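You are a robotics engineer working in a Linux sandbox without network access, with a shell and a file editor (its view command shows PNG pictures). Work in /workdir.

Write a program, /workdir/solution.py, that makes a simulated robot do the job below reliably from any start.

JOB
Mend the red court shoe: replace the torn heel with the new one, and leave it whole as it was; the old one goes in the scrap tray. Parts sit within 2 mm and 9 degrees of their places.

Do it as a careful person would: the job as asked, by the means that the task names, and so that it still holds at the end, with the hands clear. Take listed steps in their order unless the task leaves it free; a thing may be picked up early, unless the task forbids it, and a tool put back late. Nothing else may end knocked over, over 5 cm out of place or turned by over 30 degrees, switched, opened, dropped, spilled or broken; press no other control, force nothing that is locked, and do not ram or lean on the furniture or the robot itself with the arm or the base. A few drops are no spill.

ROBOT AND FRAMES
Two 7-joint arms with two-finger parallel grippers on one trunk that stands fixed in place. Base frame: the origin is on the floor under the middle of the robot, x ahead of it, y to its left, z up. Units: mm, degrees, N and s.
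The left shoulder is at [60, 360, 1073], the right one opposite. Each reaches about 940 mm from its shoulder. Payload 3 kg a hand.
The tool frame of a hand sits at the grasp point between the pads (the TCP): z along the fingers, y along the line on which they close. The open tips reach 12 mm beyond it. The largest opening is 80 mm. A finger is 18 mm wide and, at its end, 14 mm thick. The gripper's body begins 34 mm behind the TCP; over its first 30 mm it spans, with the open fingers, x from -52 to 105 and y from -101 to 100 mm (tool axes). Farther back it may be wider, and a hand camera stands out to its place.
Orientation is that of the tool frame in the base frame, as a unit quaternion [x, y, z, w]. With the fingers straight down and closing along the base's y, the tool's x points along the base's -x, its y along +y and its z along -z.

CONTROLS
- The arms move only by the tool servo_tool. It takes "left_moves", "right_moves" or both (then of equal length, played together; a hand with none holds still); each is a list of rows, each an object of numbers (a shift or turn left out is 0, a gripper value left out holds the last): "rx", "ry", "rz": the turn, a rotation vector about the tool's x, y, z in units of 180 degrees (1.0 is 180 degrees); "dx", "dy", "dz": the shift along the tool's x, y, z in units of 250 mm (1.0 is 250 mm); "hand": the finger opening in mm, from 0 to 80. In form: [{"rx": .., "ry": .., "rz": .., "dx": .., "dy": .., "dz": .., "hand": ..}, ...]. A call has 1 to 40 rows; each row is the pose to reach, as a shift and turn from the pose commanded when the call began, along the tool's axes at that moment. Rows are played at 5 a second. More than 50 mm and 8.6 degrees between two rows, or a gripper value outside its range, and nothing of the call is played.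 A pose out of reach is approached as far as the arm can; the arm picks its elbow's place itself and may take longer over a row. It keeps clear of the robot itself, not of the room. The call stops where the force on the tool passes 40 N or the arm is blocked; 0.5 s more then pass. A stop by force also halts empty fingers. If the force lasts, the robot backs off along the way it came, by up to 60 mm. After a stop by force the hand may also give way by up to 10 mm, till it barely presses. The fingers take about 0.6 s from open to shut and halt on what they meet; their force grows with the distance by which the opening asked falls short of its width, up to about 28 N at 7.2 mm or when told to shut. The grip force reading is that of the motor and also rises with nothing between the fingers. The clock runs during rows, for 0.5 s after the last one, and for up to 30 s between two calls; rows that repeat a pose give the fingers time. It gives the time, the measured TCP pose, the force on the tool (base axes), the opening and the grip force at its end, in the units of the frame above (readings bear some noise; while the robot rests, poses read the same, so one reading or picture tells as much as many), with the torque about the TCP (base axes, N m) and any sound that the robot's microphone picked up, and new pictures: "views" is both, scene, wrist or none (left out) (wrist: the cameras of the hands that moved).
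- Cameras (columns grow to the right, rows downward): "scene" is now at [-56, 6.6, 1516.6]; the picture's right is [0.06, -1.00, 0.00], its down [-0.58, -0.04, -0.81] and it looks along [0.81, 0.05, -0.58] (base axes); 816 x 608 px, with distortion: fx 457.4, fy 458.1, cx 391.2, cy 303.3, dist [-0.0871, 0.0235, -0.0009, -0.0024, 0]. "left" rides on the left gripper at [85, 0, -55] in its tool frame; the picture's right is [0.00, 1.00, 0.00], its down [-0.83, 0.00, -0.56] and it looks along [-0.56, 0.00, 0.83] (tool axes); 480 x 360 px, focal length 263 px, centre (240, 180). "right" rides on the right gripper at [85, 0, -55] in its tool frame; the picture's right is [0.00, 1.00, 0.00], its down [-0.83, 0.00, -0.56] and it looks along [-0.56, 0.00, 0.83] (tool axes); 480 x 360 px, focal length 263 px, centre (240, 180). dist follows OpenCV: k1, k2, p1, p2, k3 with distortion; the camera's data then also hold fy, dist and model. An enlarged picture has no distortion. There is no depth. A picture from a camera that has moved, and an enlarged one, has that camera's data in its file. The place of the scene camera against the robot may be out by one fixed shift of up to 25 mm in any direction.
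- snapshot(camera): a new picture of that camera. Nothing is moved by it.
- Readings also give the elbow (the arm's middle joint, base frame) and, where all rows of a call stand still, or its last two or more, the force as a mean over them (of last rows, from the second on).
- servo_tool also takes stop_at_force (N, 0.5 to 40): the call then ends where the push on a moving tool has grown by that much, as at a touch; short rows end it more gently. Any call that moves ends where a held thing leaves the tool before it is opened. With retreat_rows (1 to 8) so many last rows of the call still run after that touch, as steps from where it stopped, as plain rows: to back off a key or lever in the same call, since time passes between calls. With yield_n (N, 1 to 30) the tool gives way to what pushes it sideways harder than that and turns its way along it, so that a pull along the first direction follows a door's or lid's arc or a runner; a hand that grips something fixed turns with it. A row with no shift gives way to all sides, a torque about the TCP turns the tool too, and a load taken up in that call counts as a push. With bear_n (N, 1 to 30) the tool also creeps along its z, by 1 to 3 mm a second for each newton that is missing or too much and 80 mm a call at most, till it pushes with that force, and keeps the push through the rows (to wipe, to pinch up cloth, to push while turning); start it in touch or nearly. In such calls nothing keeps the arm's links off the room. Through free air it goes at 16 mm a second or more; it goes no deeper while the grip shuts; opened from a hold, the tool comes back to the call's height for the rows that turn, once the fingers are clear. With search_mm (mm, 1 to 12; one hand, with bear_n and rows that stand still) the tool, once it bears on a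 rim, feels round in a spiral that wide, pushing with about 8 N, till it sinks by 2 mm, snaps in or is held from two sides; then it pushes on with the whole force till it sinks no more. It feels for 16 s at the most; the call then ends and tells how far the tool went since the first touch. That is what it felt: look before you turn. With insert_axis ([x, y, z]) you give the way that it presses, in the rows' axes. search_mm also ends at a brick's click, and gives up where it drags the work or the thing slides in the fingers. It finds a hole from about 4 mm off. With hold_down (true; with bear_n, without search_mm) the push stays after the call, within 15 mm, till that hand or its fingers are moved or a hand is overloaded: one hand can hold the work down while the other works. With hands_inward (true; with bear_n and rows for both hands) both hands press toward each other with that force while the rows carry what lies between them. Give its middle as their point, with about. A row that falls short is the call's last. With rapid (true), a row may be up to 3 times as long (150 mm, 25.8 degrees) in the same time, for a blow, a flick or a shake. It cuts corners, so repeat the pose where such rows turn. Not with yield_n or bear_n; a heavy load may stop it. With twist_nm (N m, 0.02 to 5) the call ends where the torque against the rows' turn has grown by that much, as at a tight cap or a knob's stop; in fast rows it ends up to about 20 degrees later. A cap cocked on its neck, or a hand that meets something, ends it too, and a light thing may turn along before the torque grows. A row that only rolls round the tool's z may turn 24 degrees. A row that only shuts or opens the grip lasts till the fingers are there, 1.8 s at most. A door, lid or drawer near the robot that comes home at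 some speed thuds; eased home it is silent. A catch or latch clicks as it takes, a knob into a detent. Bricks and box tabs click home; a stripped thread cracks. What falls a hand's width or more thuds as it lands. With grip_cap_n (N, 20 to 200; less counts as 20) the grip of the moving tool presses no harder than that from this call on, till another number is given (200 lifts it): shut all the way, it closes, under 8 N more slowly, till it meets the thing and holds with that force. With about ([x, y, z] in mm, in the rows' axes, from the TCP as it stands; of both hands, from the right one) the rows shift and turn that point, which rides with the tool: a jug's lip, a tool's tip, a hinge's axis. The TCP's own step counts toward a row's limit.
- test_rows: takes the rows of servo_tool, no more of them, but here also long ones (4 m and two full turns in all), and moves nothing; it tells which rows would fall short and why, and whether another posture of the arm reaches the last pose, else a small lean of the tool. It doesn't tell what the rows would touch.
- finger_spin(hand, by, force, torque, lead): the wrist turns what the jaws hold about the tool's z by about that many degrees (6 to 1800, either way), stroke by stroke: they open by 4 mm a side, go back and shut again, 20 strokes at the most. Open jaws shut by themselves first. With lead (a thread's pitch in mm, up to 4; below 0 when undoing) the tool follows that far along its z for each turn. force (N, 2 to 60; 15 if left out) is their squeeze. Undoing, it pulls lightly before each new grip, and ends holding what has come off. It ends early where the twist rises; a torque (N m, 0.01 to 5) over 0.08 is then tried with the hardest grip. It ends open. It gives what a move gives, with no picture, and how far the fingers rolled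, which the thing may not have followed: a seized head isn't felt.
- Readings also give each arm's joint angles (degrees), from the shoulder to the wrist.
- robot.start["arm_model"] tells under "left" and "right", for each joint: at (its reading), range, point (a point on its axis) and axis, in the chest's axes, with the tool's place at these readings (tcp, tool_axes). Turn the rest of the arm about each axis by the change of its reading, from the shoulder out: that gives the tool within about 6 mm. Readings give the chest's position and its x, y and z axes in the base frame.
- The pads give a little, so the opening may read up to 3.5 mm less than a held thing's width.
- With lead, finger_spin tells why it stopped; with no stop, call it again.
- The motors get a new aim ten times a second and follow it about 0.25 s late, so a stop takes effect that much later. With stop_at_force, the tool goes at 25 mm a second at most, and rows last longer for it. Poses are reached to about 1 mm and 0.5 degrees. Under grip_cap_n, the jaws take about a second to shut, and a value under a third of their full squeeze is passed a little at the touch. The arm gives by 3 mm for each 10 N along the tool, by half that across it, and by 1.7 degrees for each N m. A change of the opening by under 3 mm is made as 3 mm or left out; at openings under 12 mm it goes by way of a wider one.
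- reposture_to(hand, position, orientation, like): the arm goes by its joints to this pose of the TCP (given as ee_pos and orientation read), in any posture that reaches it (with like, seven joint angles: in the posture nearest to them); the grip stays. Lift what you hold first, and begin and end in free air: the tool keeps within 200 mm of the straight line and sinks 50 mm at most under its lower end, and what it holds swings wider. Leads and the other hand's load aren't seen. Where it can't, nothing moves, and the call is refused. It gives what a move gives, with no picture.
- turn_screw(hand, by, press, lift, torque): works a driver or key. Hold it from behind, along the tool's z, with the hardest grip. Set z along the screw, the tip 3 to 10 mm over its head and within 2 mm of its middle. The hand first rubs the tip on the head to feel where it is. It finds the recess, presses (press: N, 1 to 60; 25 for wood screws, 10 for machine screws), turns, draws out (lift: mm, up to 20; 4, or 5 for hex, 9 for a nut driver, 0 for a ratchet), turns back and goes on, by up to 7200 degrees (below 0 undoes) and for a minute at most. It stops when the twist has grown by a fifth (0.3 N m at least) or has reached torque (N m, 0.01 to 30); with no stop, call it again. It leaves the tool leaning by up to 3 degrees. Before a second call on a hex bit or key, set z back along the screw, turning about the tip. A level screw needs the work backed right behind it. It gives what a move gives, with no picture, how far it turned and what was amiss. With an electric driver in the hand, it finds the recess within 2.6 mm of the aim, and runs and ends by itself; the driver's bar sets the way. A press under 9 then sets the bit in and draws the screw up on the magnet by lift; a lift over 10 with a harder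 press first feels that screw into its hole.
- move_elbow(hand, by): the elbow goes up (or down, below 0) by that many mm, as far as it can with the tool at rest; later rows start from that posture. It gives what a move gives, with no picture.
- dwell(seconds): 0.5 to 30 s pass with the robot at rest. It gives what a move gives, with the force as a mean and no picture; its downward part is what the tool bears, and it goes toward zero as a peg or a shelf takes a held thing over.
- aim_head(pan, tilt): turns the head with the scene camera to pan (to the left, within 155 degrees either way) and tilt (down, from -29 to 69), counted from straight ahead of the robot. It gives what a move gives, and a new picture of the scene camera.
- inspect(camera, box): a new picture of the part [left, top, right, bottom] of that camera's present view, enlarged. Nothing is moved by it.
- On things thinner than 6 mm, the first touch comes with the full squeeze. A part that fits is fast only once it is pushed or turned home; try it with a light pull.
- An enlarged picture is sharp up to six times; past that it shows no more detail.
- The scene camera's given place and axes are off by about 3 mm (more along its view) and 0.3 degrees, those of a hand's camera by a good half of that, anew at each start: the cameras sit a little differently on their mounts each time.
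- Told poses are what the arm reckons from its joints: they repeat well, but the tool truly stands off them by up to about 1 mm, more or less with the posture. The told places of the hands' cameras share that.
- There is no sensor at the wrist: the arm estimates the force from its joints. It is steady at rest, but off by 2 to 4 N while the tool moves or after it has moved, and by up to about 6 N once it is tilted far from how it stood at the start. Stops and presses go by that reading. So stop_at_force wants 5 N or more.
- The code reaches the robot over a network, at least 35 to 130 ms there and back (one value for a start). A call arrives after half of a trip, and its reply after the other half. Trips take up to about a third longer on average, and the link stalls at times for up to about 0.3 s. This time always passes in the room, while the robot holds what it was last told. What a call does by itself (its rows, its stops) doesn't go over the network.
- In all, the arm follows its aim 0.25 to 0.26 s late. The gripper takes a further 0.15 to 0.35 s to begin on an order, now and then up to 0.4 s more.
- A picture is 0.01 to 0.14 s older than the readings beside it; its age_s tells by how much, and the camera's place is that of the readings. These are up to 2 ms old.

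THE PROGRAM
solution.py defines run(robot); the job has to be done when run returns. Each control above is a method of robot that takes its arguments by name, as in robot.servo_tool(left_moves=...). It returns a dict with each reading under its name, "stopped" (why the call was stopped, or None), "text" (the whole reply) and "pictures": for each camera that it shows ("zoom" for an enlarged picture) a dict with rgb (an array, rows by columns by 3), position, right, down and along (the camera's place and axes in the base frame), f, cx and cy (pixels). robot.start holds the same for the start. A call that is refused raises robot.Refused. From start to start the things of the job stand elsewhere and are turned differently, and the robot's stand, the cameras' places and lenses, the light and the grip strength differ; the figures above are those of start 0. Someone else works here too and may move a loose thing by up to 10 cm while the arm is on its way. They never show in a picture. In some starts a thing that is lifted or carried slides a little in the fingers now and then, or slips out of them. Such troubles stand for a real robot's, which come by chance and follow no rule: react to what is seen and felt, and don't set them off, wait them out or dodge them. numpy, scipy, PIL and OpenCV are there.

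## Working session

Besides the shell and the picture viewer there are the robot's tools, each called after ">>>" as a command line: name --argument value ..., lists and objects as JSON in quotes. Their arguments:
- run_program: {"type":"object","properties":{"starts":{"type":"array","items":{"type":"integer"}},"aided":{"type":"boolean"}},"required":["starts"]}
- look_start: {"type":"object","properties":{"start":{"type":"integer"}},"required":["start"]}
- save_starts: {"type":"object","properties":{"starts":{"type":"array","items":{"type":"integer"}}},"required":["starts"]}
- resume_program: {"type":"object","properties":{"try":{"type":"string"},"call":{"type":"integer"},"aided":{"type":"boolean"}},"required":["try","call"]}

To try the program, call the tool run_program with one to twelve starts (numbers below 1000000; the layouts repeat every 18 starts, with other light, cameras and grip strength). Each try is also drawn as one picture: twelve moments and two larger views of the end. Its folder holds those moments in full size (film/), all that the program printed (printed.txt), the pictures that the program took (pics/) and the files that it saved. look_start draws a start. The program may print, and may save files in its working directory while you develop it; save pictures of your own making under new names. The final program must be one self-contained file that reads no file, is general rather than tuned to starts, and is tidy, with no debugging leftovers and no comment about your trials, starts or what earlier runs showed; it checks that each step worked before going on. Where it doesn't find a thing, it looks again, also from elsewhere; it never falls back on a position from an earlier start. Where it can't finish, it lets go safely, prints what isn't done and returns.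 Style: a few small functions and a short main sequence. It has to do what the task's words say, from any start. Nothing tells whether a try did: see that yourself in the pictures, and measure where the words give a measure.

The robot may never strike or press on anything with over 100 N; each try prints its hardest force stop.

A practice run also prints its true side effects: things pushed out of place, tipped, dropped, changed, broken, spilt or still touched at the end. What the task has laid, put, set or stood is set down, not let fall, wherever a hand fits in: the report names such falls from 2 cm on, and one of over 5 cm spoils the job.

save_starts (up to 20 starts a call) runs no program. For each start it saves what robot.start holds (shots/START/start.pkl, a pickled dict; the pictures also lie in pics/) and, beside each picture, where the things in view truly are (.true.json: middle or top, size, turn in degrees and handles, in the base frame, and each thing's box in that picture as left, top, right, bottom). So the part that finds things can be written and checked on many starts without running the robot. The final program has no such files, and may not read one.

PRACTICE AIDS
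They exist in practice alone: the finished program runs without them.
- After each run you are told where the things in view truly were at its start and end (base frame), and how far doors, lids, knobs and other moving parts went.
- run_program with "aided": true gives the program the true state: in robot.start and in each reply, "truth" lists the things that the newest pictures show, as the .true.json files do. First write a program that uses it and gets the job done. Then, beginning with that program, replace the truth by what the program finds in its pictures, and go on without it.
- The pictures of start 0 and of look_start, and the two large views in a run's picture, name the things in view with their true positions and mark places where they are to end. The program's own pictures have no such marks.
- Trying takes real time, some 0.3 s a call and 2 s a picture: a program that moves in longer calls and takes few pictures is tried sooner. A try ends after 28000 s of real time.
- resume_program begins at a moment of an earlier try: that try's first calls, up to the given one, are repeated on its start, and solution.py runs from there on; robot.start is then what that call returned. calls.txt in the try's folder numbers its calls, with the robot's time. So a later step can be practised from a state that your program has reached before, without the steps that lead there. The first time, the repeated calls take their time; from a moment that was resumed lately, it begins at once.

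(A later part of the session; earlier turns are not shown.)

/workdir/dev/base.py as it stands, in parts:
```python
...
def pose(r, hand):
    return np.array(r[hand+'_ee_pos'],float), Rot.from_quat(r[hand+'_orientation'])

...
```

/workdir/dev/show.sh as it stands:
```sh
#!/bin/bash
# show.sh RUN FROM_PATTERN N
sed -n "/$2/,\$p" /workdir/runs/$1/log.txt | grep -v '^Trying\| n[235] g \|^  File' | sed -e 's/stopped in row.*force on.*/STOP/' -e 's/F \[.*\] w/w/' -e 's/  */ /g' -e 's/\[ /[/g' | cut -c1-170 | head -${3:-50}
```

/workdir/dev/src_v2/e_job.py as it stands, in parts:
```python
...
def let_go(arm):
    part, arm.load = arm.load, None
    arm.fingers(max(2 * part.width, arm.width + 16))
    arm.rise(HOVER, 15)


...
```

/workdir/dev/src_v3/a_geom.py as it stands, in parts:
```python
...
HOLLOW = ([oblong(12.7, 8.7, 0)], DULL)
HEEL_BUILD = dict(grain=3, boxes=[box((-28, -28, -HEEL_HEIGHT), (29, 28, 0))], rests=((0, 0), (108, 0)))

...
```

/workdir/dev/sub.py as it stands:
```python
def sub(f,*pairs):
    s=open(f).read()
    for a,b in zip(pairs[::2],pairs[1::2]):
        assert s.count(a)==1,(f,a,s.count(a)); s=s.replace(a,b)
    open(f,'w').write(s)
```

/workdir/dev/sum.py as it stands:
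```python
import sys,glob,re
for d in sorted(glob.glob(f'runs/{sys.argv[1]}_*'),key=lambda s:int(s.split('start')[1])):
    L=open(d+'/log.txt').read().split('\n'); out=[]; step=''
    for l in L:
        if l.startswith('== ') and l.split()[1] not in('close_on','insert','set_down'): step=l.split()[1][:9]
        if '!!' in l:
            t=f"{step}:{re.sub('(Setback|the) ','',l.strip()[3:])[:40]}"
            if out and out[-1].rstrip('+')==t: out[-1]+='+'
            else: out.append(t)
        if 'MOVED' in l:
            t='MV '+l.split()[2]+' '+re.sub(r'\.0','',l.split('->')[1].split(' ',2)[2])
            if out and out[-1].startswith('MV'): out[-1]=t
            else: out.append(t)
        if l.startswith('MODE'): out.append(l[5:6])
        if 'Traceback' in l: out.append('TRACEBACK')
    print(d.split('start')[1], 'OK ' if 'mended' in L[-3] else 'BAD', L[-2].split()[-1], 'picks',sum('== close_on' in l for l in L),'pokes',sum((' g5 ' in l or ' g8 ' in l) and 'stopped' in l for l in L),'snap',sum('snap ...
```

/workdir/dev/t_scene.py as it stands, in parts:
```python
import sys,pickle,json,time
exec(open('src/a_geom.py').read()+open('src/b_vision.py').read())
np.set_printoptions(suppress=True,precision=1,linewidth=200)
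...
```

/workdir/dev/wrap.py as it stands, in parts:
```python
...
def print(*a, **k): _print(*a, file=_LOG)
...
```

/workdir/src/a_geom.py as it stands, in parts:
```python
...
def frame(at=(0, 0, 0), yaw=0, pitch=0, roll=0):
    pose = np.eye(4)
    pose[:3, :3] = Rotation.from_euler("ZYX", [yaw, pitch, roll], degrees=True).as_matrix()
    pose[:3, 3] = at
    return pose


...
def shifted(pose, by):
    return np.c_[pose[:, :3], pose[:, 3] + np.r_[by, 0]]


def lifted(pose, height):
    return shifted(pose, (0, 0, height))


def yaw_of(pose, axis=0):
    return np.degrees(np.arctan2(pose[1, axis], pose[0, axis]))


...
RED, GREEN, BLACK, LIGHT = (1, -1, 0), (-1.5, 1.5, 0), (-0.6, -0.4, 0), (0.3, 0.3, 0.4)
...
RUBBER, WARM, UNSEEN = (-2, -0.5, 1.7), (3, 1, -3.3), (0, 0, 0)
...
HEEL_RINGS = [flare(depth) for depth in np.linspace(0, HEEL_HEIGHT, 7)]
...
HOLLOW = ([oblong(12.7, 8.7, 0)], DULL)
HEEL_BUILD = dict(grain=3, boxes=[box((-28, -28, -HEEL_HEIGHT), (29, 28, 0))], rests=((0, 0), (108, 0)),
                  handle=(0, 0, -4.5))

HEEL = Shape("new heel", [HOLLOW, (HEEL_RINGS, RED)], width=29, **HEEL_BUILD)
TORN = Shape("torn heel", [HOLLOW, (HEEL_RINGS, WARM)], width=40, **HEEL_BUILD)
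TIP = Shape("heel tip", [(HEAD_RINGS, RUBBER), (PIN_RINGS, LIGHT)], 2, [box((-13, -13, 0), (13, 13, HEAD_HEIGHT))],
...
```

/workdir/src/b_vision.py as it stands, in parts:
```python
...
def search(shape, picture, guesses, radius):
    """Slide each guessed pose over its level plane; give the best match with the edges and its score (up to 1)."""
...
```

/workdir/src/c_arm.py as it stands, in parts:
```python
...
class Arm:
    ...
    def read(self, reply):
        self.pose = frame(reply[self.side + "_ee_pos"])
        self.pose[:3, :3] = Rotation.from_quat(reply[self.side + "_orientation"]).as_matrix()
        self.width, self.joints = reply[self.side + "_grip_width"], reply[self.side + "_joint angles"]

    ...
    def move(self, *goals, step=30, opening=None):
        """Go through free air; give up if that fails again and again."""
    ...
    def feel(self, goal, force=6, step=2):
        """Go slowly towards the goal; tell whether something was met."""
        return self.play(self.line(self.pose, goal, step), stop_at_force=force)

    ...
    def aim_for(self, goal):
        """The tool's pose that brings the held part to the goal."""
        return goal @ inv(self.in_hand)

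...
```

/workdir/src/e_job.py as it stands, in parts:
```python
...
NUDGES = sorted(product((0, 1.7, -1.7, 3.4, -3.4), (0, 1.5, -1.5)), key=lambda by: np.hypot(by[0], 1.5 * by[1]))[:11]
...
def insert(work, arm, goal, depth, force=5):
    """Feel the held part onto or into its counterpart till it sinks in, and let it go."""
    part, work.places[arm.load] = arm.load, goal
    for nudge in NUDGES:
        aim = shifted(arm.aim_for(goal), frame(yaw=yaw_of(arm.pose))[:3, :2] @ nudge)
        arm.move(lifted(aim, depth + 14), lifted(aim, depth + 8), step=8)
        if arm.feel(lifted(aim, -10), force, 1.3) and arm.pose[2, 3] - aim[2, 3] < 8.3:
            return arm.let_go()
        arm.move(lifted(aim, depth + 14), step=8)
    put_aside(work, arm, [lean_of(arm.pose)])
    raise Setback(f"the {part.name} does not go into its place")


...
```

>>> run_program --starts '[0,1,2,3,4,5,6,7,8,9,10,11]' --aided true

```text
start 0: the program ran to its end; ended at 206 s after 102 calls; force stops 0; side effects: none; picture: runs/045_start0/film.png
truly, at the start (base frame, mm): new heel middle [657.0, 96.0, 873.0], turned -39.0 degrees; small heel tip middle [761.0, -126.0, 1006.0], turned 90.0 degrees; torn heel middle [761.0, -126.0, 984.0], turned 90.0 degrees; scrap tray top [700.0, -228.0, 854.0], turned -93.0 degrees; red court shoe middle [762.0, -35.0, 945.0], turned 90.0 degrees; scrap tray middle [700.0, -228.0, 864.0], turned -93.0 degrees
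truly, at the end (base frame, mm): new heel middle [762.0, -126.0, 984.0], turned 89.0 degrees; small heel tip middle [762.0, -127.0, 1006.0], turned 88.0 degrees; torn heel middle [699.0, -228.0, 877.0], turned 90.0 degrees; scrap tray top [700.0, -228.0, 854.0], turned -93.0 degrees
truly, parts that move: top stock chest drawer slides from 0 (shut) to 343 (open) mm: 0 at the start, 0 to 0 on the way, 0 at the end; second stock chest drawer slides from 0 (shut) to 343 (open) mm: 0 at the start, 0 to 0 on the way, 0 at the end

start 1: the program ran to its end; ended at 243 s after 116 calls; force stops 0; side effects: none; picture: runs/045_start1/film.png
truly, at the start (base frame, mm): new heel middle [719.0, 233.0, 873.0], turned -90.0 degrees; small heel tip middle [761.0, -27.0, 1006.0], turned 90.0 degrees; torn heel middle [761.0, -26.0, 984.0], turned 90.0 degrees; scrap tray top [731.0, -136.0, 854.0], turned -87.0 degrees; scrap tray middle [731.0, -136.0, 864.0], turned -87.0 degrees; red court shoe middle [762.0, 65.0, 945.0], turned 90.0 degrees
truly, at the end (base frame, mm): new heel middle [763.0, -26.0, 984.0], turned 90.0 degrees; small heel tip middle [763.0, -27.0, 1006.0], turned 89.0 degrees; torn heel middle [732.0, -136.0, 877.0], turned 91.0 degrees; scrap tray top [731.0, -136.0, 854.0], turned -87.0 degrees
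truly, parts that move: top stock chest drawer slides from 0 (shut) to 343 (open) mm: 0 at the start, 0 to 0 on the way, 0 at the end; second stock chest drawer slides from 0 (shut) to 343 (open) mm: 0 at the start, 0 to 0 on the way, 0 at the end

start 2: the program ran to its end; ended at 250 s after 127 calls; force stops 0; side effects: none; picture: runs/045_start2/film.png
truly, at the start (base frame, mm): new heel middle [614.0, 83.0, 873.0], turned 123.0 degrees; small heel tip middle [711.0, -76.0, 1006.0], turned 90.0 degrees; torn heel middle [711.0, -76.0, 984.0], turned 90.0 degrees; scrap tray top [665.0, -190.0, 854.0], turned -91.0 degrees; red court shoe middle [712.0, 15.0, 945.0], turned 90.0 degrees; scrap tray middle [665.0, -190.0, 864.0], turned -91.0 degrees; drilled block middle [620.0, -58.0, 862.0], turned -76.0 degrees; leaflet middle [880.0, 48.0, 983.0], turned -88.0 degrees
truly, at the end (base frame, mm): new heel middle [711.0, -76.0, 984.0], turned 90.0 degrees; small heel tip middle [711.0, -77.0, 1006.0], turned 89.0 degrees; torn heel middle [666.0, -190.0, 877.0], turned 90.0 degrees; scrap tray top [666.0, -190.0, 854.0], turned -91.0 degrees
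truly, parts that move: top stock chest drawer slides from 0 (shut) to 343 (open) mm: 0 at the start, 0 to 0 on the way, 0 at the end; second stock chest drawer slides from 0 (shut) to 343 (open) mm: 0 at the start, 0 to 0 on the way, 0 at the end

start 3: the program ran to its end; ended at 233 s after 119 calls; force stops 0; side effects: none; picture: runs/045_start3/film.png
truly, at the start (base frame, mm): new heel middle [606.0, 148.0, 873.0], turned -50.0 degrees; small heel tip middle [711.0, -27.0, 1006.0], turned 90.0 degrees; torn heel middle [711.0, -26.0, 984.0], turned 90.0 degrees; scrap tray top [679.0, -135.0, 854.0], turned -89.0 degrees; scrap tray middle [679.0, -135.0, 864.0], turned -89.0 degrees; red court shoe middle [712.0, 65.0, 945.0], turned 90.0 degrees; drilled block middle [607.0, 59.0, 862.0], turned -66.0 degrees
truly, at the end (base frame, mm): new heel middle [711.0, -26.0, 984.0], turned 91.0 degrees; small heel tip middle [711.0, -27.0, 1006.0], turned 90.0 degrees; torn heel middle [678.0, -136.0, 877.0], turned 90.0 degrees; scrap tray top [679.0, -135.0, 854.0], turned -89.0 degrees
truly, parts that move: top stock chest drawer slides from 0 (shut) to 343 (open) mm: 0 at the start, 0 to 0 on the way, 0 at the end; second stock chest drawer slides from 0 (shut) to 343 (open) mm: 0 at the start, 0 to 0 on the way, 0 at the end

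start 4: the program ran to its end; ended at 210 s after 102 calls; force stops 0; side effects: none; picture: runs/045_start4/film.png
truly, at the start (base frame, mm): new heel middle [676.0, 137.0, 873.0], turned -27.0 degrees; small heel tip middle [711.0, -176.0, 1006.0], turned 90.0 degrees; torn heel middle [711.0, -176.0, 984.0], turned 90.0 degrees; scrap tray top [702.0, -279.0, 854.0], turned -86.0 degrees; scrap tray middle [702.0, -279.0, 864.0], turned -86.0 degrees; red court shoe middle [712.0, -85.0, 945.0], turned 90.0 degrees; drilled block middle [606.0, -144.0, 862.0], turned -67.0 degrees
truly, at the end (base frame, mm): new heel middle [711.0, -176.0, 984.0], turned 90.0 degrees; small heel tip middle [712.0, -177.0, 1006.0], turned 90.0 degrees; torn heel middle [702.0, -280.0, 877.0], turned 90.0 degrees; scrap tray top [702.0, -279.0, 854.0], turned -86.0 degrees
truly, parts that move: top stock chest drawer slides from 0 (shut) to 343 (open) mm: 0 at the start, 0 to 0 on the way, 0 at the end; second stock chest drawer slides from 0 (shut) to 343 (open) mm: 0 at the start, 0 to 0 on the way, 0 at the end

start 5: the program ran to its end; ended at 225 s after 110 calls; force stops 0; side effects: none; picture: runs/045_start5/film.png
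truly, at the start (base frame, mm): new heel middle [729.0, 179.0, 873.0], turned -50.0 degrees; small heel tip middle [711.0, -177.0, 1006.0], turned 90.0 degrees; torn heel middle [711.0, -176.0, 984.0], turned 90.0 degrees; scrap tray top [643.0, -291.0, 854.0], turned -95.0 degrees; red court shoe middle [712.0, -85.0, 945.0], turned 90.0 degrees; scrap tray middle [643.0, -291.0, 864.0], turned -95.0 degrees; drilled block middle [598.0, -150.0, 862.0], turned -73.0 degrees
truly, at the end (base frame, mm): new heel middle [711.0, -177.0, 984.0], turned 90.0 degrees; small heel tip middle [711.0, -177.0, 1006.0], turned 90.0 degrees; torn heel middle [643.0, -291.0, 877.0], turned 90.0 degrees; scrap tray top [643.0, -291.0, 854.0], turned -95.0 degrees; scrap tray middle [643.0, -291.0, 864.0], turned -95.0 degrees
truly, parts that move: top stock chest drawer slides from 0 (shut) to 343 (open) mm: 0 at the start, 0 to 0 on the way, 0 at the end; second stock chest drawer slides from 0 (shut) to 343 (open) mm: 0 at the start, 0 to 0 on the way, 0 at the end

start 6: the program ran to its end; ended at 214 s after 104 calls; force stops 0; side effects: none; picture: runs/045_start6/film.png
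truly, at the start (base frame, mm): new heel middle [725.0, 230.0, 873.0], turned 80.0 degrees; small heel tip middle [761.0, -77.0, 1006.0], turned 90.0 degrees; torn heel middle [761.0, -76.0, 984.0], turned 90.0 degrees; scrap tray top [713.0, -185.0, 854.0], turned -81.0 degrees; scrap tray middle [713.0, -185.0, 864.0], turned -81.0 degrees
truly, at the end (base frame, mm): new heel middle [761.0, -76.0, 984.0], turned 90.0 degrees; small heel tip middle [761.0, -77.0, 1006.0], turned 90.0 degrees; torn heel middle [712.0, -186.0, 877.0], turned 90.0 degrees; scrap tray top [713.0, -185.0, 854.0], turned -81.0 degrees
truly, parts that move: top stock chest drawer slides from 0 (shut) to 343 (open) mm: 0 at the start, 0 to 0 on the way, 0 at the end; second stock chest drawer slides from 0 (shut) to 343 (open) mm: 0 at the start, 0 to 0 on the way, 0 at the end

start 7: the program ran to its end; ended at 306 s after 149 calls; force stops 0; side effects: none; picture: runs/045_start7/film.png
truly, at the start (base frame, mm): new heel middle [639.0, 225.0, 873.0], turned 131.0 degrees; small heel tip middle [711.0, -77.0, 1006.0], turned 90.0 degrees; torn heel middle [711.0, -76.0, 984.0], turned 90.0 degrees; scrap tray top [674.0, -186.0, 854.0], turned -97.0 degrees; scrap tray middle [674.0, -186.0, 864.0], turned -97.0 degrees; red court shoe middle [712.0, 15.0, 945.0], turned 90.0 degrees
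truly, at the end (base frame, mm): new heel middle [712.0, -76.0, 984.0], turned 89.0 degrees; small heel tip middle [712.0, -77.0, 1006.0], turned 88.0 degrees; torn heel middle [674.0, -186.0, 877.0], turned 90.0 degrees; scrap tray top [674.0, -186.0, 854.0], turned -97.0 degrees
truly, parts that move: top stock chest drawer slides from 0 (shut) to 343 (open) mm: 0 at the start, 0 to 0 on the way, 0 at the end; second stock chest drawer slides from 0 (shut) to 343 (open) mm: 0 at the start, 0 to 0 on the way, 0 at the end

start 8: the program ran to its end; ended at 216 s after 108 calls; force stops 0; side effects: none; picture: runs/045_start8/film.png
truly, at the start (base frame, mm): new heel middle [608.0, 148.0, 873.0], turned 38.0 degrees; small heel tip middle [711.0, -77.0, 1006.0], turned 90.0 degrees; torn heel middle [711.0, -76.0, 984.0], turned 90.0 degrees; scrap tray top [655.0, -185.0, 854.0], turned -95.0 degrees; scrap tray middle [655.0, -185.0, 864.0], turned -95.0 degrees; red court shoe middle [712.0, 15.0, 945.0], turned 90.0 degrees; drilled block middle [617.0, 19.0, 862.0], turned -116.0 degrees
truly, at the end (base frame, mm): new heel middle [712.0, -76.0, 984.0], turned 90.0 degrees; small heel tip middle [711.0, -77.0, 1006.0], turned 89.0 degrees; torn heel middle [653.0, -185.0, 877.0], turned 89.0 degrees; scrap tray top [655.0, -185.0, 854.0], turned -95.0 degrees
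truly, parts that move: top stock chest drawer slides from 0 (shut) to 343 (open) mm: 0 at the start, 0 to 0 on the way, 0 at the end; second stock chest drawer slides from 0 (shut) to 343 (open) mm: 0 at the start, 0 to 0 on the way, 0 at the end

start 9: the program ran to its end; ended at 215 s after 104 calls; force stops 0; side effects: none; picture: runs/045_start9/film.png
truly, at the start (base frame, mm): new heel middle [683.0, 289.0, 873.0], turned 65.0 degrees; small heel tip middle [711.0, -27.0, 1006.0], turned 90.0 degrees; torn heel middle [711.0, -26.0, 984.0], turned 90.0 degrees; scrap tray top [637.0, -130.0, 854.0], turned -91.0 degrees; red court shoe middle [712.0, 65.0, 945.0], turned 90.0 degrees; drilled block middle [602.0, 101.0, 862.0], turned -69.0 degrees; scrap tray middle [637.0, -130.0, 864.0], turned -91.0 degrees
truly, at the end (base frame, mm): new heel middle [712.0, -26.0, 984.0], turned 90.0 degrees; small heel tip middle [712.0, -27.0, 1006.0], turned 89.0 degrees; torn heel middle [638.0, -131.0, 877.0], turned 91.0 degrees; scrap tray top [637.0, -130.0, 854.0], turned -91.0 degrees
truly, parts that move: top stock chest drawer slides from 0 (shut) to 343 (open) mm: 0 at the start, 0 to 0 on the way, 0 at the end; second stock chest drawer slides from 0 (shut) to 343 (open) mm: 0 at the start, 0 to 0 on the way, 0 at the end

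start 10: the program ran to its end; ended at 211 s after 104 calls; force stops 0; side effects: none; picture: runs/045_start10/film.png
truly, at the start (base frame, mm): new heel middle [693.0, 215.0, 873.0], turned 75.0 degrees; small heel tip middle [761.0, -77.0, 1006.0], turned 90.0 degrees; torn heel middle [761.0, -76.0, 984.0], turned 90.0 degrees; scrap tray top [724.0, -190.0, 854.0], turned -94.0 degrees; scrap tray middle [724.0, -190.0, 864.0], turned -94.0 degrees; red court shoe middle [762.0, 15.0, 945.0], turned 90.0 degrees; drilled block middle [654.0, -59.0, 862.0], turned -75.0 degrees
truly, at the end (base frame, mm): new heel middle [761.0, -76.0, 984.0], turned 90.0 degrees; small heel tip middle [761.0, -77.0, 1006.0], turned 91.0 degrees; torn heel middle [724.0, -191.0, 877.0], turned 89.0 degrees; scrap tray top [724.0, -190.0, 854.0], turned -94.0 degrees
truly, parts that move: top stock chest drawer slides from 0 (shut) to 343 (open) mm: 0 at the start, 0 to 0 on the way, 0 at the end; second stock chest drawer slides from 0 (shut) to 343 (open) mm: 0 at the start, 0 to 0 on the way, 0 at the end

start 11: the program ran to its end; ended at 240 s after 116 calls; force stops 0; side effects: none; picture: runs/045_start11/film.png
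truly, at the start (base frame, mm): new heel middle [719.0, 189.0, 873.0], turned 87.0 degrees; small heel tip middle [761.0, -77.0, 1006.0], turned 90.0 degrees; torn heel middle [761.0, -76.0, 984.0], turned 90.0 degrees; scrap tray top [722.0, -192.0, 854.0], turned -96.0 degrees; red court shoe middle [762.0, 15.0, 945.0], turned 90.0 degrees; scrap tray middle [722.0, -192.0, 864.0], turned -96.0 degrees; drilled block middle [667.0, 3.0, 862.0], turned -89.0 degrees
truly, at the end (base frame, mm): new heel middle [763.0, -76.0, 984.0], turned 90.0 degrees; small heel tip middle [762.0, -77.0, 1006.0], turned 89.0 degrees; torn heel middle [722.0, -193.0, 877.0], turned 90.0 degrees; scrap tray top [722.0, -192.0, 854.0], turned -96.0 degrees
truly, parts that move: top stock chest drawer slides from 0 (shut) to 343 (open) mm: 0 at the start, 0 to 0 on the way, 0 at the end; second stock chest drawer slides from 0 (shut) to 343 (open) mm: 0 at the start, 0 to 0 on the way, 0 at the end
```

```bash
cd /workdir; python3 dev/sum.py 045 330; grep -h 'refine finger' runs/045*/log.txt | awk '{print $5}' | sort | uniq -c
```

```text
0 OK  206.4 picks 4 pokes 3 snap 1 | 
1 OK  243.2 picks 5 pokes 3 snap 1 | fit_new_h:new heel is hard to get at
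2 OK  250.0 picks 5 pokes 6 snap 1 | fit_new_h:new heel lies otherwise than it seemed ; fit_new_h:new heel is hard to get at
3 OK  232.8 picks 5 pokes 4 snap 1 | MV heel [711, -27, 984] y90 t0 ; fit_new_h:new heel slipped out of right hand
4 OK  210.3 picks 4 pokes 3 snap 1 | 
5 OK  224.9 picks 4 pokes 3 snap 1 | 
6 OK  213.8 picks 4 pokes 3 snap 1 | 
7 OK  305.7 picks 5 pokes 13 snap 1 | fit_new_h:new heel slipped out of left hand
8 OK  216.4 picks 4 pokes 5 snap 1 | 
9 OK  214.8 picks 4 pokes 3 snap 1 | 
10 OK  211.0 picks 4 pokes 3 snap 1 | 
11 OK  240.3 picks 5 pokes 3 snap 1 | fit_new_h:new heel is hard to get at
      1 0.75
      6 0.76
      9 0.77
      7 0.78
      1 0.79
```

```bash
cd /workdir; dev/show.sh 045_start7 '== fit_new_heel' 62; echo ------; dev/show.sh 045_start3 '== fit_new_heel' 26
```

```text
== fit_new_heel #51 t101
 match new heel r30 merit 0.80 1s [639.6 223.3 896.1] ypr [130.7 -0. -0. ] mid [639.1 223.8 873.1] truth@56 [639. 225. 873.] y131 t0 [18, 19]
== close_on #56 t112 left turn -180 lean 12 world -49 12
 #58 t119 l n19 g6 [639. 224.1 896. ] w 57.8 
 #60 t124 HELD new heel [5.7 0.7 22.1 0. -179.8] hand z 961
 #61 t128 HELD new heel [6.4 0.4 28. 1. 180. ] hand z 1124
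 #63 t130 HELD new heel [6.9 0.1 34.1 1. 179.5] hand z 1104
 match post's bore r7 merit 0.62 0s [711.4 -77.5 1007.6] ypr [90. 0. 0.] mid [711.4 -77.5 1007.3] [20, 21]
== insert #64 t130
 #66 t140 l n37 g5 [711.9 -76.5 1019.1] w 25.8 STOP
 #66 t140 HELD new heel [6.9 0.1 34.4 0. -180. ] hand z 1019
 #67 t142 HELD new heel [6.8 0. 34.4 0. 179.5] hand z 1067
 #68 t144 HELD new heel [6.7 0.4 34.6 1. -180. ] hand z 1062
 #69 t151 l n37 g5 [711.1 -75. 1019.5] w 25.8 STOP
 #71 t154 HELD new heel [7.4 -0.1 34.6 1. 179.6] hand z 1065
 #72 t156 l n37 g5 [711. -78.6 1065.5] w 25.6 STOP
 #73 t157 HELD new heel [6.5 0.1 34.6 0. -179.9] hand z 1067
 #75 t159 l n37 g5 [709.3 -76.7 1064.8] w 25.6 STOP
 #77 t162 HELD new heel [7.7 -0.1 35. 0. 179.7] hand z 1066
 #78 t163 l n37 g5 [713.2 -76.1 1065.8] w 25.6 STOP
 #79 t164 HELD new heel [7. 0.3 34.2 0. -179.8] hand z 1067
 #81 t173 l n37 g5 [709.8 -75.6 1019.5] w 25.6 STOP
 #84 t178 l n37 g5 [712.7 -75.2 1065.8] w 25.6 STOP
 #85 t179 HELD new heel [7. -0. 33.9 0. 179.8] hand z 1067
 #86 t180 HELD new heel [7. -0.3 35. 1. -179.6] hand z 1066
 #87 t182 l n37 g5 [710.1 -78.5 1065.8] w 25.6 STOP
 #90 t186 l n37 g5 [713.5 -77.8 1065.7] w 25.6 STOP
 #92 t188 HELD new heel [6.7 0.2 33.9 2. 179.7] hand z 1062
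 #93 t192 l n37 g5 [710.9 -74.2 1038.8] w 25.4 STOP
 #93 t192 HELD new heel [6.3 0.3 34.2 3. -180. ] hand z 1039
 #94 t194 HELD new heel [12.7 1.4 77.9 1. -178.5] hand z 1063
 !! Setback the new heel slipped out of the left hand
== fit_new_heel #97 t199
 match new heel r30 merit 0.61 1s [713.9 -76.5 1007.8] ypr [91.1 -0. 0. ] mid [713.9 -75.8 984.8] truth@102 [714. -76. 984.] y91 t1 [22, 23]
== close_on #102 t211 right turn 0 lean 12 world 91 12
 #104 t218 r n19 g6 [713.8 -77.7 1007.3] w 57.9 
 #106 t223 HELD new heel [3.6 0.7 23.2 1. -0.3] hand z 1072
 match post's bore r7 merit 0.88 0s [713.7 -76.8 1008.1] ypr [89.9 0. 0. ] mid [713.7 -76.8 1007.8] [24, 25]
== insert #110 t226
 #112 t237 r n37 g5 [713.9 -78.1 1015.3] w 29.6 
 #113 t239 r n15 g5 [713.4 -77.8 1007.4] w 29.6 STOP
 match new heel r30 merit 0.69 1s [713.4 -76.8 1007.7] ypr [89.7 0. 0. ] mid [713.4 -76.1 984.7] truth@119 [713. -76. 984.] y90 t1 [26, 27]
== fit_tip #119 t246
 match heel tip r30 merit 0.82 1s [607.1 45.5 874.2] ypr [15.6 0. 0. ] mid [607.3 45.6 872.4] truth@123 [607. 45. 872.] y16 t0 [28, 29]
== close_on #123 t253 right turn 0 lean 12 world 16 12
 #125 t260 r n19 g6 [606.5 45.2 889.1] w 49.6 
 #127 t265 HELD heel tip [3. -0. 16.1 0. -0.7] hand z 953
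 #128 t268 HELD heel tip [4.6 -0.2 16.7 4. -0.5] hand z 1105
 match post's bore r7 merit 0.88 0s [713.7 -76.7 1008. ] ypr [89.9 0. 0. ] mid [713.7 -76.7 1007.7] [30, 31]
== insert #131 t270
 #133 t276 r n25 g8 [712.9 -76.6 1028.4] w 24.8 STOP
 match heel tip's head r6 merit 0.59 0s [713.4 -76.8 1013.2] ypr [87.8 0. 0. ] mid [713.4 -76.5 1017.4] truth@139 [713. -77. 1011.] y88 t2 [32, 33]
 #142 t293 r n37 g24 [713.9 -71.4 1030. ] w 0.0 STOP
 match heel tip's head r6 merit 0.69 0s [712.4 -76.2 1007.4] ypr [87.9 -0. 0. ] mid [712.4 -76. 1011.6] truth@148 [712. -77. 1006.] y88 t1 [34, 35]
The shoe is mended.
calls 149 time 305.7
------
== fit_new_heel #51 t100
 match new heel r30 merit 0.81 1s [605.8 148.2 895.8] ypr [-49.2 0. -0. ] mid [606.3 147.7 872.8] truth@55 [606. 148. 873.] y-50 t0 [18, 19]
== close_on #55 t109 right turn 0 lean 21 world -49 21
 #57 t116 r n19 g6 [605.2 148.8 895.6] w 58.0 
 #59 t121 HELD new heel [6.3 0. 21.8 0. -0.5] hand z 961
 #60 t127 HELD new heel [8.6 0.5 30. 4. 0.3] hand z 1123
 match post's bore r7 merit 0.88 0s [710.1 -27.9 1007.1] ypr [90.7 0. 0. ] mid [710.1 -27.9 1006.8] [20, 21]
== insert #63 t128
 #65 t132 r n37 g5 [711. -28.7 1061. ] w 0.0 stopped in row 3 (right hand): the held thing left the tool; the comma 
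 #65 t132 HELD new heel [7.5 1.9 38.9 14. -0.8] hand z 1061
 MOVED new heel @66 [709.0, -21.0, 1022.0] y89.0 -> @67 [711.0, -27.0, 984.0] y90.0 t0
 !! Setback the new heel slipped out of the right hand
== fit_new_heel #68 t137
 match new heel r30 merit 0.70 1s [710.5 -28.1 1006.7] ypr [89.4 0. 0. ] mid [710.5 -27.3 983.7] truth@72 [711. -27. 984.] y90 t0 [22, 23]
== close_on #72 t141 right turn 0 lean 12 world 89 12
 #74 t147 r n19 g6 [710.6 -29.2 1006.1] w 58.3 
 #76 t152 HELD new heel [1.7 -0.5 21.6 0. 1. ] hand z 1072
 match post's bore r7 merit 0.88 0s [710.6 -28. 1007.4] ypr [90.5 0. 0. ] mid [710.6 -28. 1007.1] [24, 25]
== insert #80 t155
 #82 t165 r n37 g5 [710. -28.6 1014.3] w 29.5 
 #83 t168 r n15 g5 [711.5 -29.1 1006.3] w 29.5 STOP
 match new heel r30 merit 0.72 1s [710.8 -27.8 1006.6] ypr [91. 0. 0.] mid [710.8 -27.1 983.6] truth@89 [711. -27. 984.] y91 t0 [26, 27]
== fit_tip #89 t174
 match heel tip r30 merit 0.84 1s [605.4 58.2 873.5] ypr [15.1 0. -0. ] mid [605.6 58.3 871.7] truth@93 [606. 58. 872.] y15 t0 [28, 29]
== close_on #93 t181 right turn 0 lean 12 world 15 12
 #95 t188 r n19 g6 [604.8 58.2 888.2] w 49.7 
```

```bash
cd /workdir; cat > dev/slides.py <<'E'
import glob,re,sys,numpy as np
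for d in sorted(sum((glob.glob(f'runs/{r}_*') for r in sys.argv[1:]),[])):
    try: L=open(d+'/log.txt').read().split('\n')
    except: continue
    if any(l.startswith('MODE') or 'TRIAL' in l for l in L): continue
    picks=[];cur=None
    for l in L:
        if l.startswith('== close_on'): cur=dict(h=[],slip=False,t=int(re.search(r' t(\d+)',l)[1])); picks.append(cur)
        m=re.search(r't(\d+) HELD (.*) \[(.*)\] hand z (\d+)',l)
        if m and cur is not None: cur['name']=m[2]; cur['h'].append((int(m[1]),np.array(m[3].split(),float),int(m[4])))
        if 'slipped' in l and '!!' in l and cur: cur['slip']=True
    out=[]
    for i,p in enumerate(picks):
        ev=[]
        for (t0,a,z0),(t1,b,z1) in zip(p['h'],p['h'][1:]):
            if np.linalg.norm((b-a)[:3])>2.5: ev.append(f"+{t1-p['t']}s({(b-a)[0]:.0f},{(b-a)[2]:.0f})")
        if ev or p['slip']: out.append(f"{i}:{p.get('name','?')[:8]} {' '.join(ev[:4])}{' SLIP' if p['slip'] else ''}")
    if out: print(d[5:],' | '.join(out))
E
ls runs | cut -c1-3 | uniq -c | tr '\n' ' '; python3 dev/slides.py 02[0-9] 03[0-9] 045 | cut -c1-170 | head -70
```

```text
      1 002       1 003       1 004       1 005       1 006       1 007       1 008       1 009       1 011       8 012      10 013      12 014       2 015      12 016       2 017       2 018       1 019       2 020       1 021       1 022       1 023       2 024      12 025       1 026       1 027      10 028       6 029       1 030      12 031      10 032      12 033       8 034       1 035       1 036       8 037       8 038       8 039       6 040       6 041       1 042       1 043       1 044      12 045 020_start31 1:torn hee  SLIP | 4:new heel +13s(0,5) | 5:new heel +13s(1,3) | 6:heel tip +37s(3,-9)
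024_start33 3:new heel +15s(2,4) | 5:heel tip +15s(3,-0)
025_start36 0:heel tip +22s(-3,-0) | 2:new heel +14s(3,-1)
025_start38 2:new heel +12s(1,3)
033_start60 1:torn hee  SLIP | 2:torn hee +16s(1,3) | 3:new heel +13s(1,3)
033_start67 1:torn hee +12s(52,146) SLIP
045_start0 2:new heel +22s(2,5)
045_start3 2:new heel +18s(2,8) +23s(-1,9) SLIP
045_start7 2:new heel +16s(1,6) +18s(0,6) +82s(6,44) SLIP
```

```bash
cd /workdir; cp -r src dev/src_v4; python3 - <<'E'
exec(open('dev/sub.py').read())
sub('src/e_job.py', '''    part, work.places[arm.load] = arm.load, goal
    for nudge in NUDGES:
        aim = shifted(arm.aim_for(goal), frame(yaw=yaw_of(arm.pose))[:3, :2] @ nudge)
        arm.move(lifted(aim, depth + 14), lifted(aim, depth + 8), step=8)
        if arm.feel(lifted(aim, -10), force, 1.3) and arm.pose[2, 3] - aim[2, 3] < 8.3:
            return arm.let_go()
        arm.move(lifted(aim, depth + 14), step=8)
''', '''    part, work.places[arm.load] = arm.load, goal
    above, sunk = 1.25 * depth + 5, depth / 3 + 4.3  # both allow for a part that has slid down in the fingers
    for nudge in NUDGES:
        aim = shifted(arm.aim_for(goal), frame(yaw=yaw_of(arm.pose))[:3, :2] @ nudge)
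        arm.move(lifted(aim, above + 6), lifted(aim, above), step=8)
        if arm.feel(lifted(aim, -10), force, 1.3) and arm.pose[2, 3] - aim[2, 3] < sunk:
            return arm.let_go()
        arm.move(lifted(aim, above + 6), step=8)
''')
sub('src/a_geom.py', '''rests=((0, 0), (108, 0)),
                  handle=(0, 0, -4.5))''', '''rests=((0, 0), (108, 0)))''',
'(HEEL_RINGS, RED)], width=29,', '(HEEL_RINGS, RED)], handle=(0, 0, -12), width=31,',
'(HEEL_RINGS, WARM)], width=40,', '(HEEL_RINGS, WARM)], handle=(0, 0, -4.5), width=40,')
E
dev/build.sh dev
```

```text
1074 solution.py
```

>>> run_program --starts '[0,3,7,31,33,36,38,60]' --aided true

```text
start 0: the program ran to its end; ended at 261 s after 129 calls; force stops 0; side effects: none; picture: runs/046_start0/film.png
truly, at the start (base frame, mm): new heel middle [657.0, 96.0, 873.0], turned -39.0 degrees; small heel tip middle [761.0, -126.0, 1006.0], turned 90.0 degrees; torn heel middle [761.0, -126.0, 984.0], turned 90.0 degrees; scrap tray top [700.0, -228.0, 854.0], turned -93.0 degrees; red court shoe middle [762.0, -35.0, 945.0], turned 90.0 degrees; scrap tray middle [700.0, -228.0, 864.0], turned -93.0 degrees
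truly, at the end (base frame, mm): new heel middle [762.0, -126.0, 984.0], turned 89.0 degrees; small heel tip middle [762.0, -126.0, 1006.0], turned 89.0 degrees; torn heel middle [699.0, -229.0, 877.0], turned 91.0 degrees; scrap tray top [700.0, -228.0, 854.0], turned -93.0 degrees
truly, parts that move: top stock chest drawer slides from 0 (shut) to 343 (open) mm: 0 at the start, 0 to 0 on the way, 0 at the end; second stock chest drawer slides from 0 (shut) to 343 (open) mm: 0 at the start, 0 to 0 on the way, 0 at the end

start 3: the program ran to its end; ended at 219 s after 108 calls; force stops 0; side effects: none; picture: runs/046_start3/film.png
truly, at the start (base frame, mm): new heel middle [606.0, 148.0, 873.0], turned -50.0 degrees; small heel tip middle [711.0, -27.0, 1006.0], turned 90.0 degrees; torn heel middle [711.0, -26.0, 984.0], turned 90.0 degrees; scrap tray top [679.0, -135.0, 854.0], turned -89.0 degrees; scrap tray middle [679.0, -135.0, 864.0], turned -89.0 degrees; red court shoe middle [712.0, 65.0, 945.0], turned 90.0 degrees; drilled block middle [607.0, 59.0, 862.0], turned -66.0 degrees
truly, at the end (base frame, mm): new heel middle [710.0, -26.0, 984.0], turned 91.0 degrees; small heel tip middle [710.0, -27.0, 1006.0], turned 90.0 degrees; torn heel middle [678.0, -136.0, 877.0], turned 89.0 degrees; scrap tray top [679.0, -135.0, 854.0], turned -89.0 degrees
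truly, parts that move: top stock chest drawer slides from 0 (shut) to 343 (open) mm: 0 at the start, 0 to 0 on the way, 0 at the end; second stock chest drawer slides from 0 (shut) to 343 (open) mm: 0 at the start, 0 to 0 on the way, 0 at the end

start 7: the program ran to its end; ended at 252 s after 122 calls; force stops 0; side effects: none; picture: runs/046_start7/film.png
truly, at the start (base frame, mm): new heel middle [639.0, 225.0, 873.0], turned 131.0 degrees; small heel tip middle [711.0, -77.0, 1006.0], turned 90.0 degrees; torn heel middle [711.0, -76.0, 984.0], turned 90.0 degrees; scrap tray top [674.0, -186.0, 854.0], turned -97.0 degrees; scrap tray middle [674.0, -186.0, 864.0], turned -97.0 degrees; red court shoe middle [712.0, 15.0, 945.0], turned 90.0 degrees
truly, at the end (base frame, mm): new heel middle [711.0, -76.0, 984.0], turned 90.0 degrees; small heel tip middle [712.0, -77.0, 1006.0], turned 89.0 degrees; torn heel middle [675.0, -186.0, 877.0], turned 91.0 degrees; scrap tray top [674.0, -186.0, 854.0], turned -97.0 degrees
truly, parts that move: top stock chest drawer slides from 0 (shut) to 343 (open) mm: 0 at the start, 0 to 0 on the way, 0 at the end; second stock chest drawer slides from 0 (shut) to 343 (open) mm: 0 at the start, 0 to 0 on the way, 0 at the end

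start 31: the program ran to its end; ended at 235 s after 116 calls; force stops 0; side effects: none; picture: runs/046_start31/film.png
truly, at the start (base frame, mm): new heel middle [627.0, 203.0, 873.0], turned 150.0 degrees; small heel tip middle [711.0, -76.0, 1006.0], turned 90.0 degrees; torn heel middle [711.0, -76.0, 984.0], turned 90.0 degrees; scrap tray top [675.0, -190.0, 854.0], turned -87.0 degrees; red court shoe middle [712.0, 15.0, 945.0], turned 90.0 degrees; drilled block middle [614.0, 39.0, 862.0], turned -104.0 degrees; scrap tray middle [675.0, -190.0, 864.0], turned -87.0 degrees
truly, at the end (base frame, mm): new heel middle [712.0, -76.0, 984.0], turned 90.0 degrees; small heel tip middle [712.0, -76.0, 1006.0], turned 90.0 degrees; torn heel middle [676.0, -190.0, 877.0], turned 90.0 degrees; scrap tray top [675.0, -190.0, 854.0], turned -87.0 degrees
truly, parts that move: top stock chest drawer slides from 0 (shut) to 343 (open) mm: 0 at the start, 0 to 0 on the way, 0 at the end; second stock chest drawer slides from 0 (shut) to 343 (open) mm: 0 at the start, 0 to 0 on the way, 0 at the end

start 33: the program ran to its end; ended at 245 s after 116 calls; force stops 0; side effects: none; picture: runs/046_start33/film.png
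truly, at the start (base frame, mm): new heel middle [738.0, 201.0, 873.0], turned -55.0 degrees; small heel tip middle [761.0, -77.0, 1006.0], turned 90.0 degrees; torn heel middle [761.0, -76.0, 984.0], turned 90.0 degrees; scrap tray top [703.0, -177.0, 854.0], turned -94.0 degrees; scrap tray middle [703.0, -177.0, 864.0], turned -94.0 degrees; red court shoe middle [762.0, 15.0, 945.0], turned 90.0 degrees; drilled block middle [644.0, -53.0, 862.0], turned -90.0 degrees
truly, at the end (base frame, mm): new heel middle [761.0, -76.0, 984.0], turned 90.0 degrees; small heel tip middle [761.0, -77.0, 1006.0], turned 90.0 degrees; torn heel middle [703.0, -177.0, 877.0], turned 90.0 degrees; scrap tray top [703.0, -177.0, 854.0], turned -94.0 degrees
truly, parts that move: top stock chest drawer slides from 0 (shut) to 343 (open) mm: 0 at the start, 0 to 0 on the way, 0 at the end; second stock chest drawer slides from 0 (shut) to 343 (open) mm: 0 at the start, 0 to 0 on the way, 0 at the end

start 36: the program ran to its end; ended at 222 s after 109 calls; force stops 0; side effects: none; picture: runs/046_start36/film.png
truly, at the start (base frame, mm): new heel middle [657.0, 95.0, 873.0], turned -39.0 degrees; small heel tip middle [761.0, -127.0, 1006.0], turned 90.0 degrees; torn heel middle [761.0, -126.0, 984.0], turned 90.0 degrees; scrap tray top [700.0, -228.0, 854.0], turned -93.0 degrees; red court shoe middle [762.0, -35.0, 945.0], turned 90.0 degrees; scrap tray middle [700.0, -228.0, 864.0], turned -93.0 degrees
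truly, at the end (base frame, mm): new heel middle [763.0, -126.0, 984.0], turned 91.0 degrees; small heel tip middle [763.0, -127.0, 1006.0], turned 89.0 degrees; torn heel middle [701.0, -228.0, 877.0], turned 90.0 degrees; scrap tray top [700.0, -228.0, 854.0], turned -93.0 degrees
truly, parts that move: top stock chest drawer slides from 0 (shut) to 343 (open) mm: 0 at the start, 0 to 0 on the way, 0 at the end; second stock chest drawer slides from 0 (shut) to 343 (open) mm: 0 at the start, 0 to 0 on the way, 0 at the end

start 38: the program ran to its end; ended at 298 s after 154 calls; force stops 0; side effects: none; picture: runs/046_start38/film.png
truly, at the start (base frame, mm): new heel middle [614.0, 83.0, 873.0], turned 123.0 degrees; small heel tip middle [711.0, -76.0, 1006.0], turned 90.0 degrees; torn heel middle [711.0, -76.0, 984.0], turned 90.0 degrees; scrap tray top [665.0, -190.0, 854.0], turned -91.0 degrees; red court shoe middle [712.0, 15.0, 945.0], turned 90.0 degrees; drilled block middle [620.0, -58.0, 862.0], turned -76.0 degrees
truly, at the end (base frame, mm): new heel middle [712.0, -75.0, 984.0], turned 92.0 degrees; small heel tip middle [712.0, -77.0, 1006.0], turned 90.0 degrees; torn heel middle [666.0, -191.0, 877.0], turned 89.0 degrees; scrap tray top [665.0, -190.0, 854.0], turned -91.0 degrees
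truly, parts that move: top stock chest drawer slides from 0 (shut) to 343 (open) mm: 0 at the start, 0 to 0 on the way, 0 at the end; second stock chest drawer slides from 0 (shut) to 343 (open) mm: 0 at the start, 0 to 0 on the way, 0 at the end

start 60: the program ran to its end; ended at 211 s after 104 calls; force stops 0; side effects: none; picture: runs/046_start60/film.png
truly, at the start (base frame, mm): new heel middle [725.0, 230.0, 873.0], turned 80.0 degrees; small heel tip middle [761.0, -77.0, 1006.0], turned 90.0 degrees; torn heel middle [761.0, -76.0, 984.0], turned 90.0 degrees; scrap tray top [713.0, -185.0, 854.0], turned -81.0 degrees; red court shoe middle [762.0, 15.0, 945.0], turned 90.0 degrees; scrap tray middle [713.0, -185.0, 864.0], turned -81.0 degrees; drilled block middle [666.0, 1.0, 862.0], turned -111.0 degrees
truly, at the end (base frame, mm): new heel middle [762.0, -76.0, 984.0], turned 93.0 degrees; small heel tip middle [762.0, -77.0, 1006.0], turned 90.0 degrees; torn heel middle [712.0, -185.0, 877.0], turned 90.0 degrees; scrap tray top [713.0, -185.0, 854.0], turned -81.0 degrees
truly, parts that move: top stock chest drawer slides from 0 (shut) to 343 (open) mm: 0 at the start, 0 to 0 on the way, 0 at the end; second stock chest drawer slides from 0 (shut) to 343 (open) mm: 0 at the start, 0 to 0 on the way, 0 at the end
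```

```bash
cd /workdir; python3 dev/sum.py 046 330; python3 dev/slides.py 046; grep -h 'HELD new heel' runs/046_start{0,3,7}/log.txt | cut -c1-90 | head -30
```

```text
0 OK  261.3 picks 6 pokes 3 snap 1 | fit_new_h:new heel slipped out of right hand ; fit_new_h:new heel lies otherwise than it seemed ; fit_new_h:new heel is hard to get at
3 OK  219.2 picks 4 pokes 5 snap 1 | 
7 OK  252.4 picks 5 pokes 3 snap 1 | MV heel [595, 143, 873] y142 t0 ; fit_new_h:new heel is not where it was ; fit_new_h:new heel is hard to get at ; MV heel [711, -76, 984] y90 t0
31 OK  234.6 picks 5 pokes 3 snap 1 | fit_new_h:new heel is hard to get at
33 OK  244.8 picks 5 pokes 3 snap 1 | fit_new_h:new heel is hard to get at
36 OK  222.5 picks 4 pokes 3 snap 1 | MV heel [669, 151, 873] y-36 t0 ; fit_new_h:new heel is not where it was
38 OK  298.4 picks 5 pokes 11 snap 1 | fit_new_h:new heel lies otherwise than it seemed ; fit_new_h:new heel is hard to get at ; fit_new_h:new heel lies otherwise than it seemed
60 OK  211.0 picks 4 pokes 3 snap 1 | 
046_start0 2:new heel  SLIP | 4:new heel +17s(2,7)
046_start3 2:new heel +18s(1,3)
046_start36 2:new heel +17s(3,-0)
046_start38 1:torn hee +16s(2,3)
046_start60 2:new heel +27s(2,5)
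   #59 t122 HELD new heel [ 11.1 -20.1  71.6   0.  -36.7] hand z 946
   #74 t148 HELD new heel [  2.7   0.   16.8   0.  -90. ] hand z 955
   #86 t175 HELD new heel [ 1.7 -0.3 14.7  0.  -0.7] hand z 954
   #87 t181 HELD new heel [ 3.5 -0.2 21.7  1.  -0.7] hand z 1115
   #65 t132 HELD new heel [ 3.1  0.4 13.3  0.  -0.2] hand z 952
   #66 t138 HELD new heel [ 4.1  0.3 16.7  0.  -0.2] hand z 1114
   #67 t142 HELD new heel [   3.4   -0.1   15.5    0.  -179.7] hand z 954
   #79 t169 HELD new heel [ 2.1  0.9 16.1  0.  90.9] hand z 954
```

```bash
cd /workdir; dev/show.sh 046_start38 '== park_tip' 100 | grep -v HELD.heel | cut -c1-160 | head -64
```

```text
== park_tip #34 t60
 match drilled block r30 merit 0.65 0s [619.2 -58.2 874.7] ypr [13.9 0. 0. ] mid [619.2 -58.2 862.7] truth@38 [620. -58. 862.] y-76 t0 [16, 17]
== insert #38 t66
 #40 t70 r n25 g5 [618.9 -58.2 900.8] w 24.8 STOP
 #43 t75 r n25 g5 [616.6 -58.9 901.8] w 24.8 STOP
 #46 t82 r n25 g5 [619.5 -58. 890.3] w 24.8 STOP
== scrap_torn_heel #48 t85
== close_on #49 t89 right turn 0 lean 12 world 90 12
 #51 t95 r n19 g6 [711.1 -77.6 1006.7] w 79.6 
 #53 t100 HELD torn heel [2.8 0. 22.7 0. -0.4] hand z 1073
 #56 t105 HELD torn heel [4.3 0.3 25.7 1. -1. ] hand z 984
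 match scrap tray r30 merit 0.50 0s [665.8 -191.1 877.4] ypr [179.4 0. 0. ] mid [665.8 -191.1 863.4] truth@57 [665. -190. 864.] y-91 t0 [18, 19]
== set_down #57 t105 [665.9 -191.8 899.5] ypr [89.8 0. 0.2]
 #59 t110 r n24 g6 [666.2 -192.6 903.7] w 28.6 STOP
 match torn heel r30 merit 0.68 1s [667.2 -191.9 899.3] ypr [91.1 0. 0. ] mid [667.2 -191.1 876.3] truth@65 [666. -191. 877.] y89 t0 [20, 21]
== fit_new_heel #65 t117
 match new heel r30 merit 0.76 1s [614.2 81.8 896.4] ypr [123.6 -0. 0. ] mid [613.8 82.4 873.4] truth@69 [614. 83. 873.] y123 t0 [22, 23]
 !! Setback the new heel lies otherwise than it seemed
== fit_new_heel #69 t127
 match new heel r30 merit 0.79 1s [614.3 81.3 896.4] ypr [123.4 -0. 0. ] mid [613.9 81.9 873.4] truth@73 [614. 83. 873.] y123 t0 [24, 25]
== close_on #73 t133 right turn -105 lean 28 world 18 28
 #75 t140 r n19 g6 [612. 80.4 888. ] w 61.9 
 #77 t145 HELD new heel [2.2 1.2 15.7 0. 95.9] hand z 953
== set_down #77 t145 [585.9 82.2 896.3] ypr [120.2 0.2 0.1]
 #79 t152 r n24 g6 [583.6 81.8 888.2] w 33.0 STOP
 !! Setback the new heel is hard to get at
== fit_new_heel #81 t156
 match new heel r30 merit 0.80 1s [585.7 87.8 896.7] ypr [108.2 -0. 0. ] mid [585.5 88.5 873.7] truth@85 [586. 89. 873.] y108 t0 [26, 27]
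 !! Setback the new heel lies otherwise than it seemed
== fit_new_heel #85 t159
 match new heel r30 merit 0.80 1s [585.6 87.7 896.7] ypr [108.2 0. 0. ] mid [585.4 88.4 873.7] truth@89 [586. 89. 873.] y108 t0 [28, 29]
== close_on #89 t164 right turn -90 lean 12 world 18 12
 #91 t171 r n19 g6 [584.7 87.9 888.8] w 61.9 
 #93 t175 HELD new heel [1.4 0.6 15.6 0. 89.7] hand z 954
 match post's bore r7 merit 0.87 0s [711.3 -77.7 1007.1] ypr [90.3 0. 0. ] mid [711.3 -77.7 1006.8] [30, 31]
== insert #97 t180
 #98 t182 HELD new heel [2. 0.6 17. 1. 90.6] hand z 1062
 #99 t186 r n37 g5 [710.4 -78. 1047.7] w 32.0 STOP
 #102 t195 r n37 g5 [709.2 -77. 1026.6] w 32.0 STOP
 #105 t202 r n37 g5 [712.1 -77.1 1047.8] w 32.0 STOP
 #108 t208 r n37 g5 [710.5 -78.9 1047.7] w 32.0 STOP
 #111 t214 r n37 g5 [710.1 -75.9 1047.2] w 32.0 STOP
 #114 t220 r n37 g5 [708.8 -79.6 1047.8] w 32.0 STOP
 #117 t230 r n37 g5 [709.2 -76.2 1015.3] w 32.0 
 #118 t234 r n21 g5 [709.8 -76.1 1001.5] w 32.0 STOP
 match new heel r30 merit 0.61 1s [710.3 -77.5 1006.8] ypr [91.5 0. 0. ] mid [710.3 -76.8 983.8] truth@124 [710. -76. 984.] y91 t0 [32, 33]
== fit_tip #124 t241
 match heel tip r30 merit 0.82 1s [619. -58.9 873.6] ypr [15. 0. 0.] mid [619.3 -58.8 871.7] truth@128 [619. -58. 872.] y15 t0 [34, 35]
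== close_on #128 t246 right turn 0 lean 12 world 15 12
 #130 t253 r n19 g6 [619.2 -59.2 888.3] w 49.6 
 match post's bore r7 merit 0.89 0s [711. -77.3 1007.2] ypr [90.6 0. 0. ] mid [711. -77.3 1006.9] [36, 37]
== insert #136 t263
 #138 t269 r n24 g8 [711.2 -76.8 1027.4] w 24.8 STOP
 match heel tip's head r6 merit 0.58 0s [711.6 -77.5 1012.9] ypr [89.9 0. 0. ] mid [711.6 -77.2 1017.1] truth@144 [711. -77. 1011.] y90 t1 [38, 39]
 #147 t286 r n37 g24 [711.9 -72.9 1030.1] w 0.0 STOP
 match heel tip's head r6 merit 0.75 0s [712.5 -76.9 1007.3] ypr [89.5 0. 0. ] mid [712.5 -76.6 1011.4] truth@153 [712. -77. 1006.] y90 t0 [40, 41]
The shoe is mended.
calls 154 time 298.4
```

```bash
cd /workdir; for d in runs/0{12,13,14,16,25,28,31,32,33,34,37,38,39,40,45,46}_*; do f=$d/log.txt; [ -f $f ] || continue; m=$(grep -c '^MODE\|TRIAL' $f); s=$(grep '!!.*slipped' $f | sed 's/.*the \(.*\) slipped.*/\1/' | tr '\n' ','); [ -n "$s" ] && echo "$d m$m $s $(grep -c 'mended' $f)"; done | awk '$2=="m0"'; ls -d runs/0{12,13,14,16,25,28,33,45,46}_* | wc -l
```

```text
runs/012_start7 m0 new heel, 0
runs/012_start8 m0 heel tip, 0
runs/013_start8 m0 new heel, 0
runs/016_start28 m0 new heel, 0
runs/016_start30 m0 new heel, 0
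runs/033_start60 m0 torn heel, 1
runs/033_start67 m0 torn heel, 1
runs/045_start3 m0 new heel, 1
runs/045_start7 m0 new heel, 1
runs/046_start0 m0 new heel, 1
96
```

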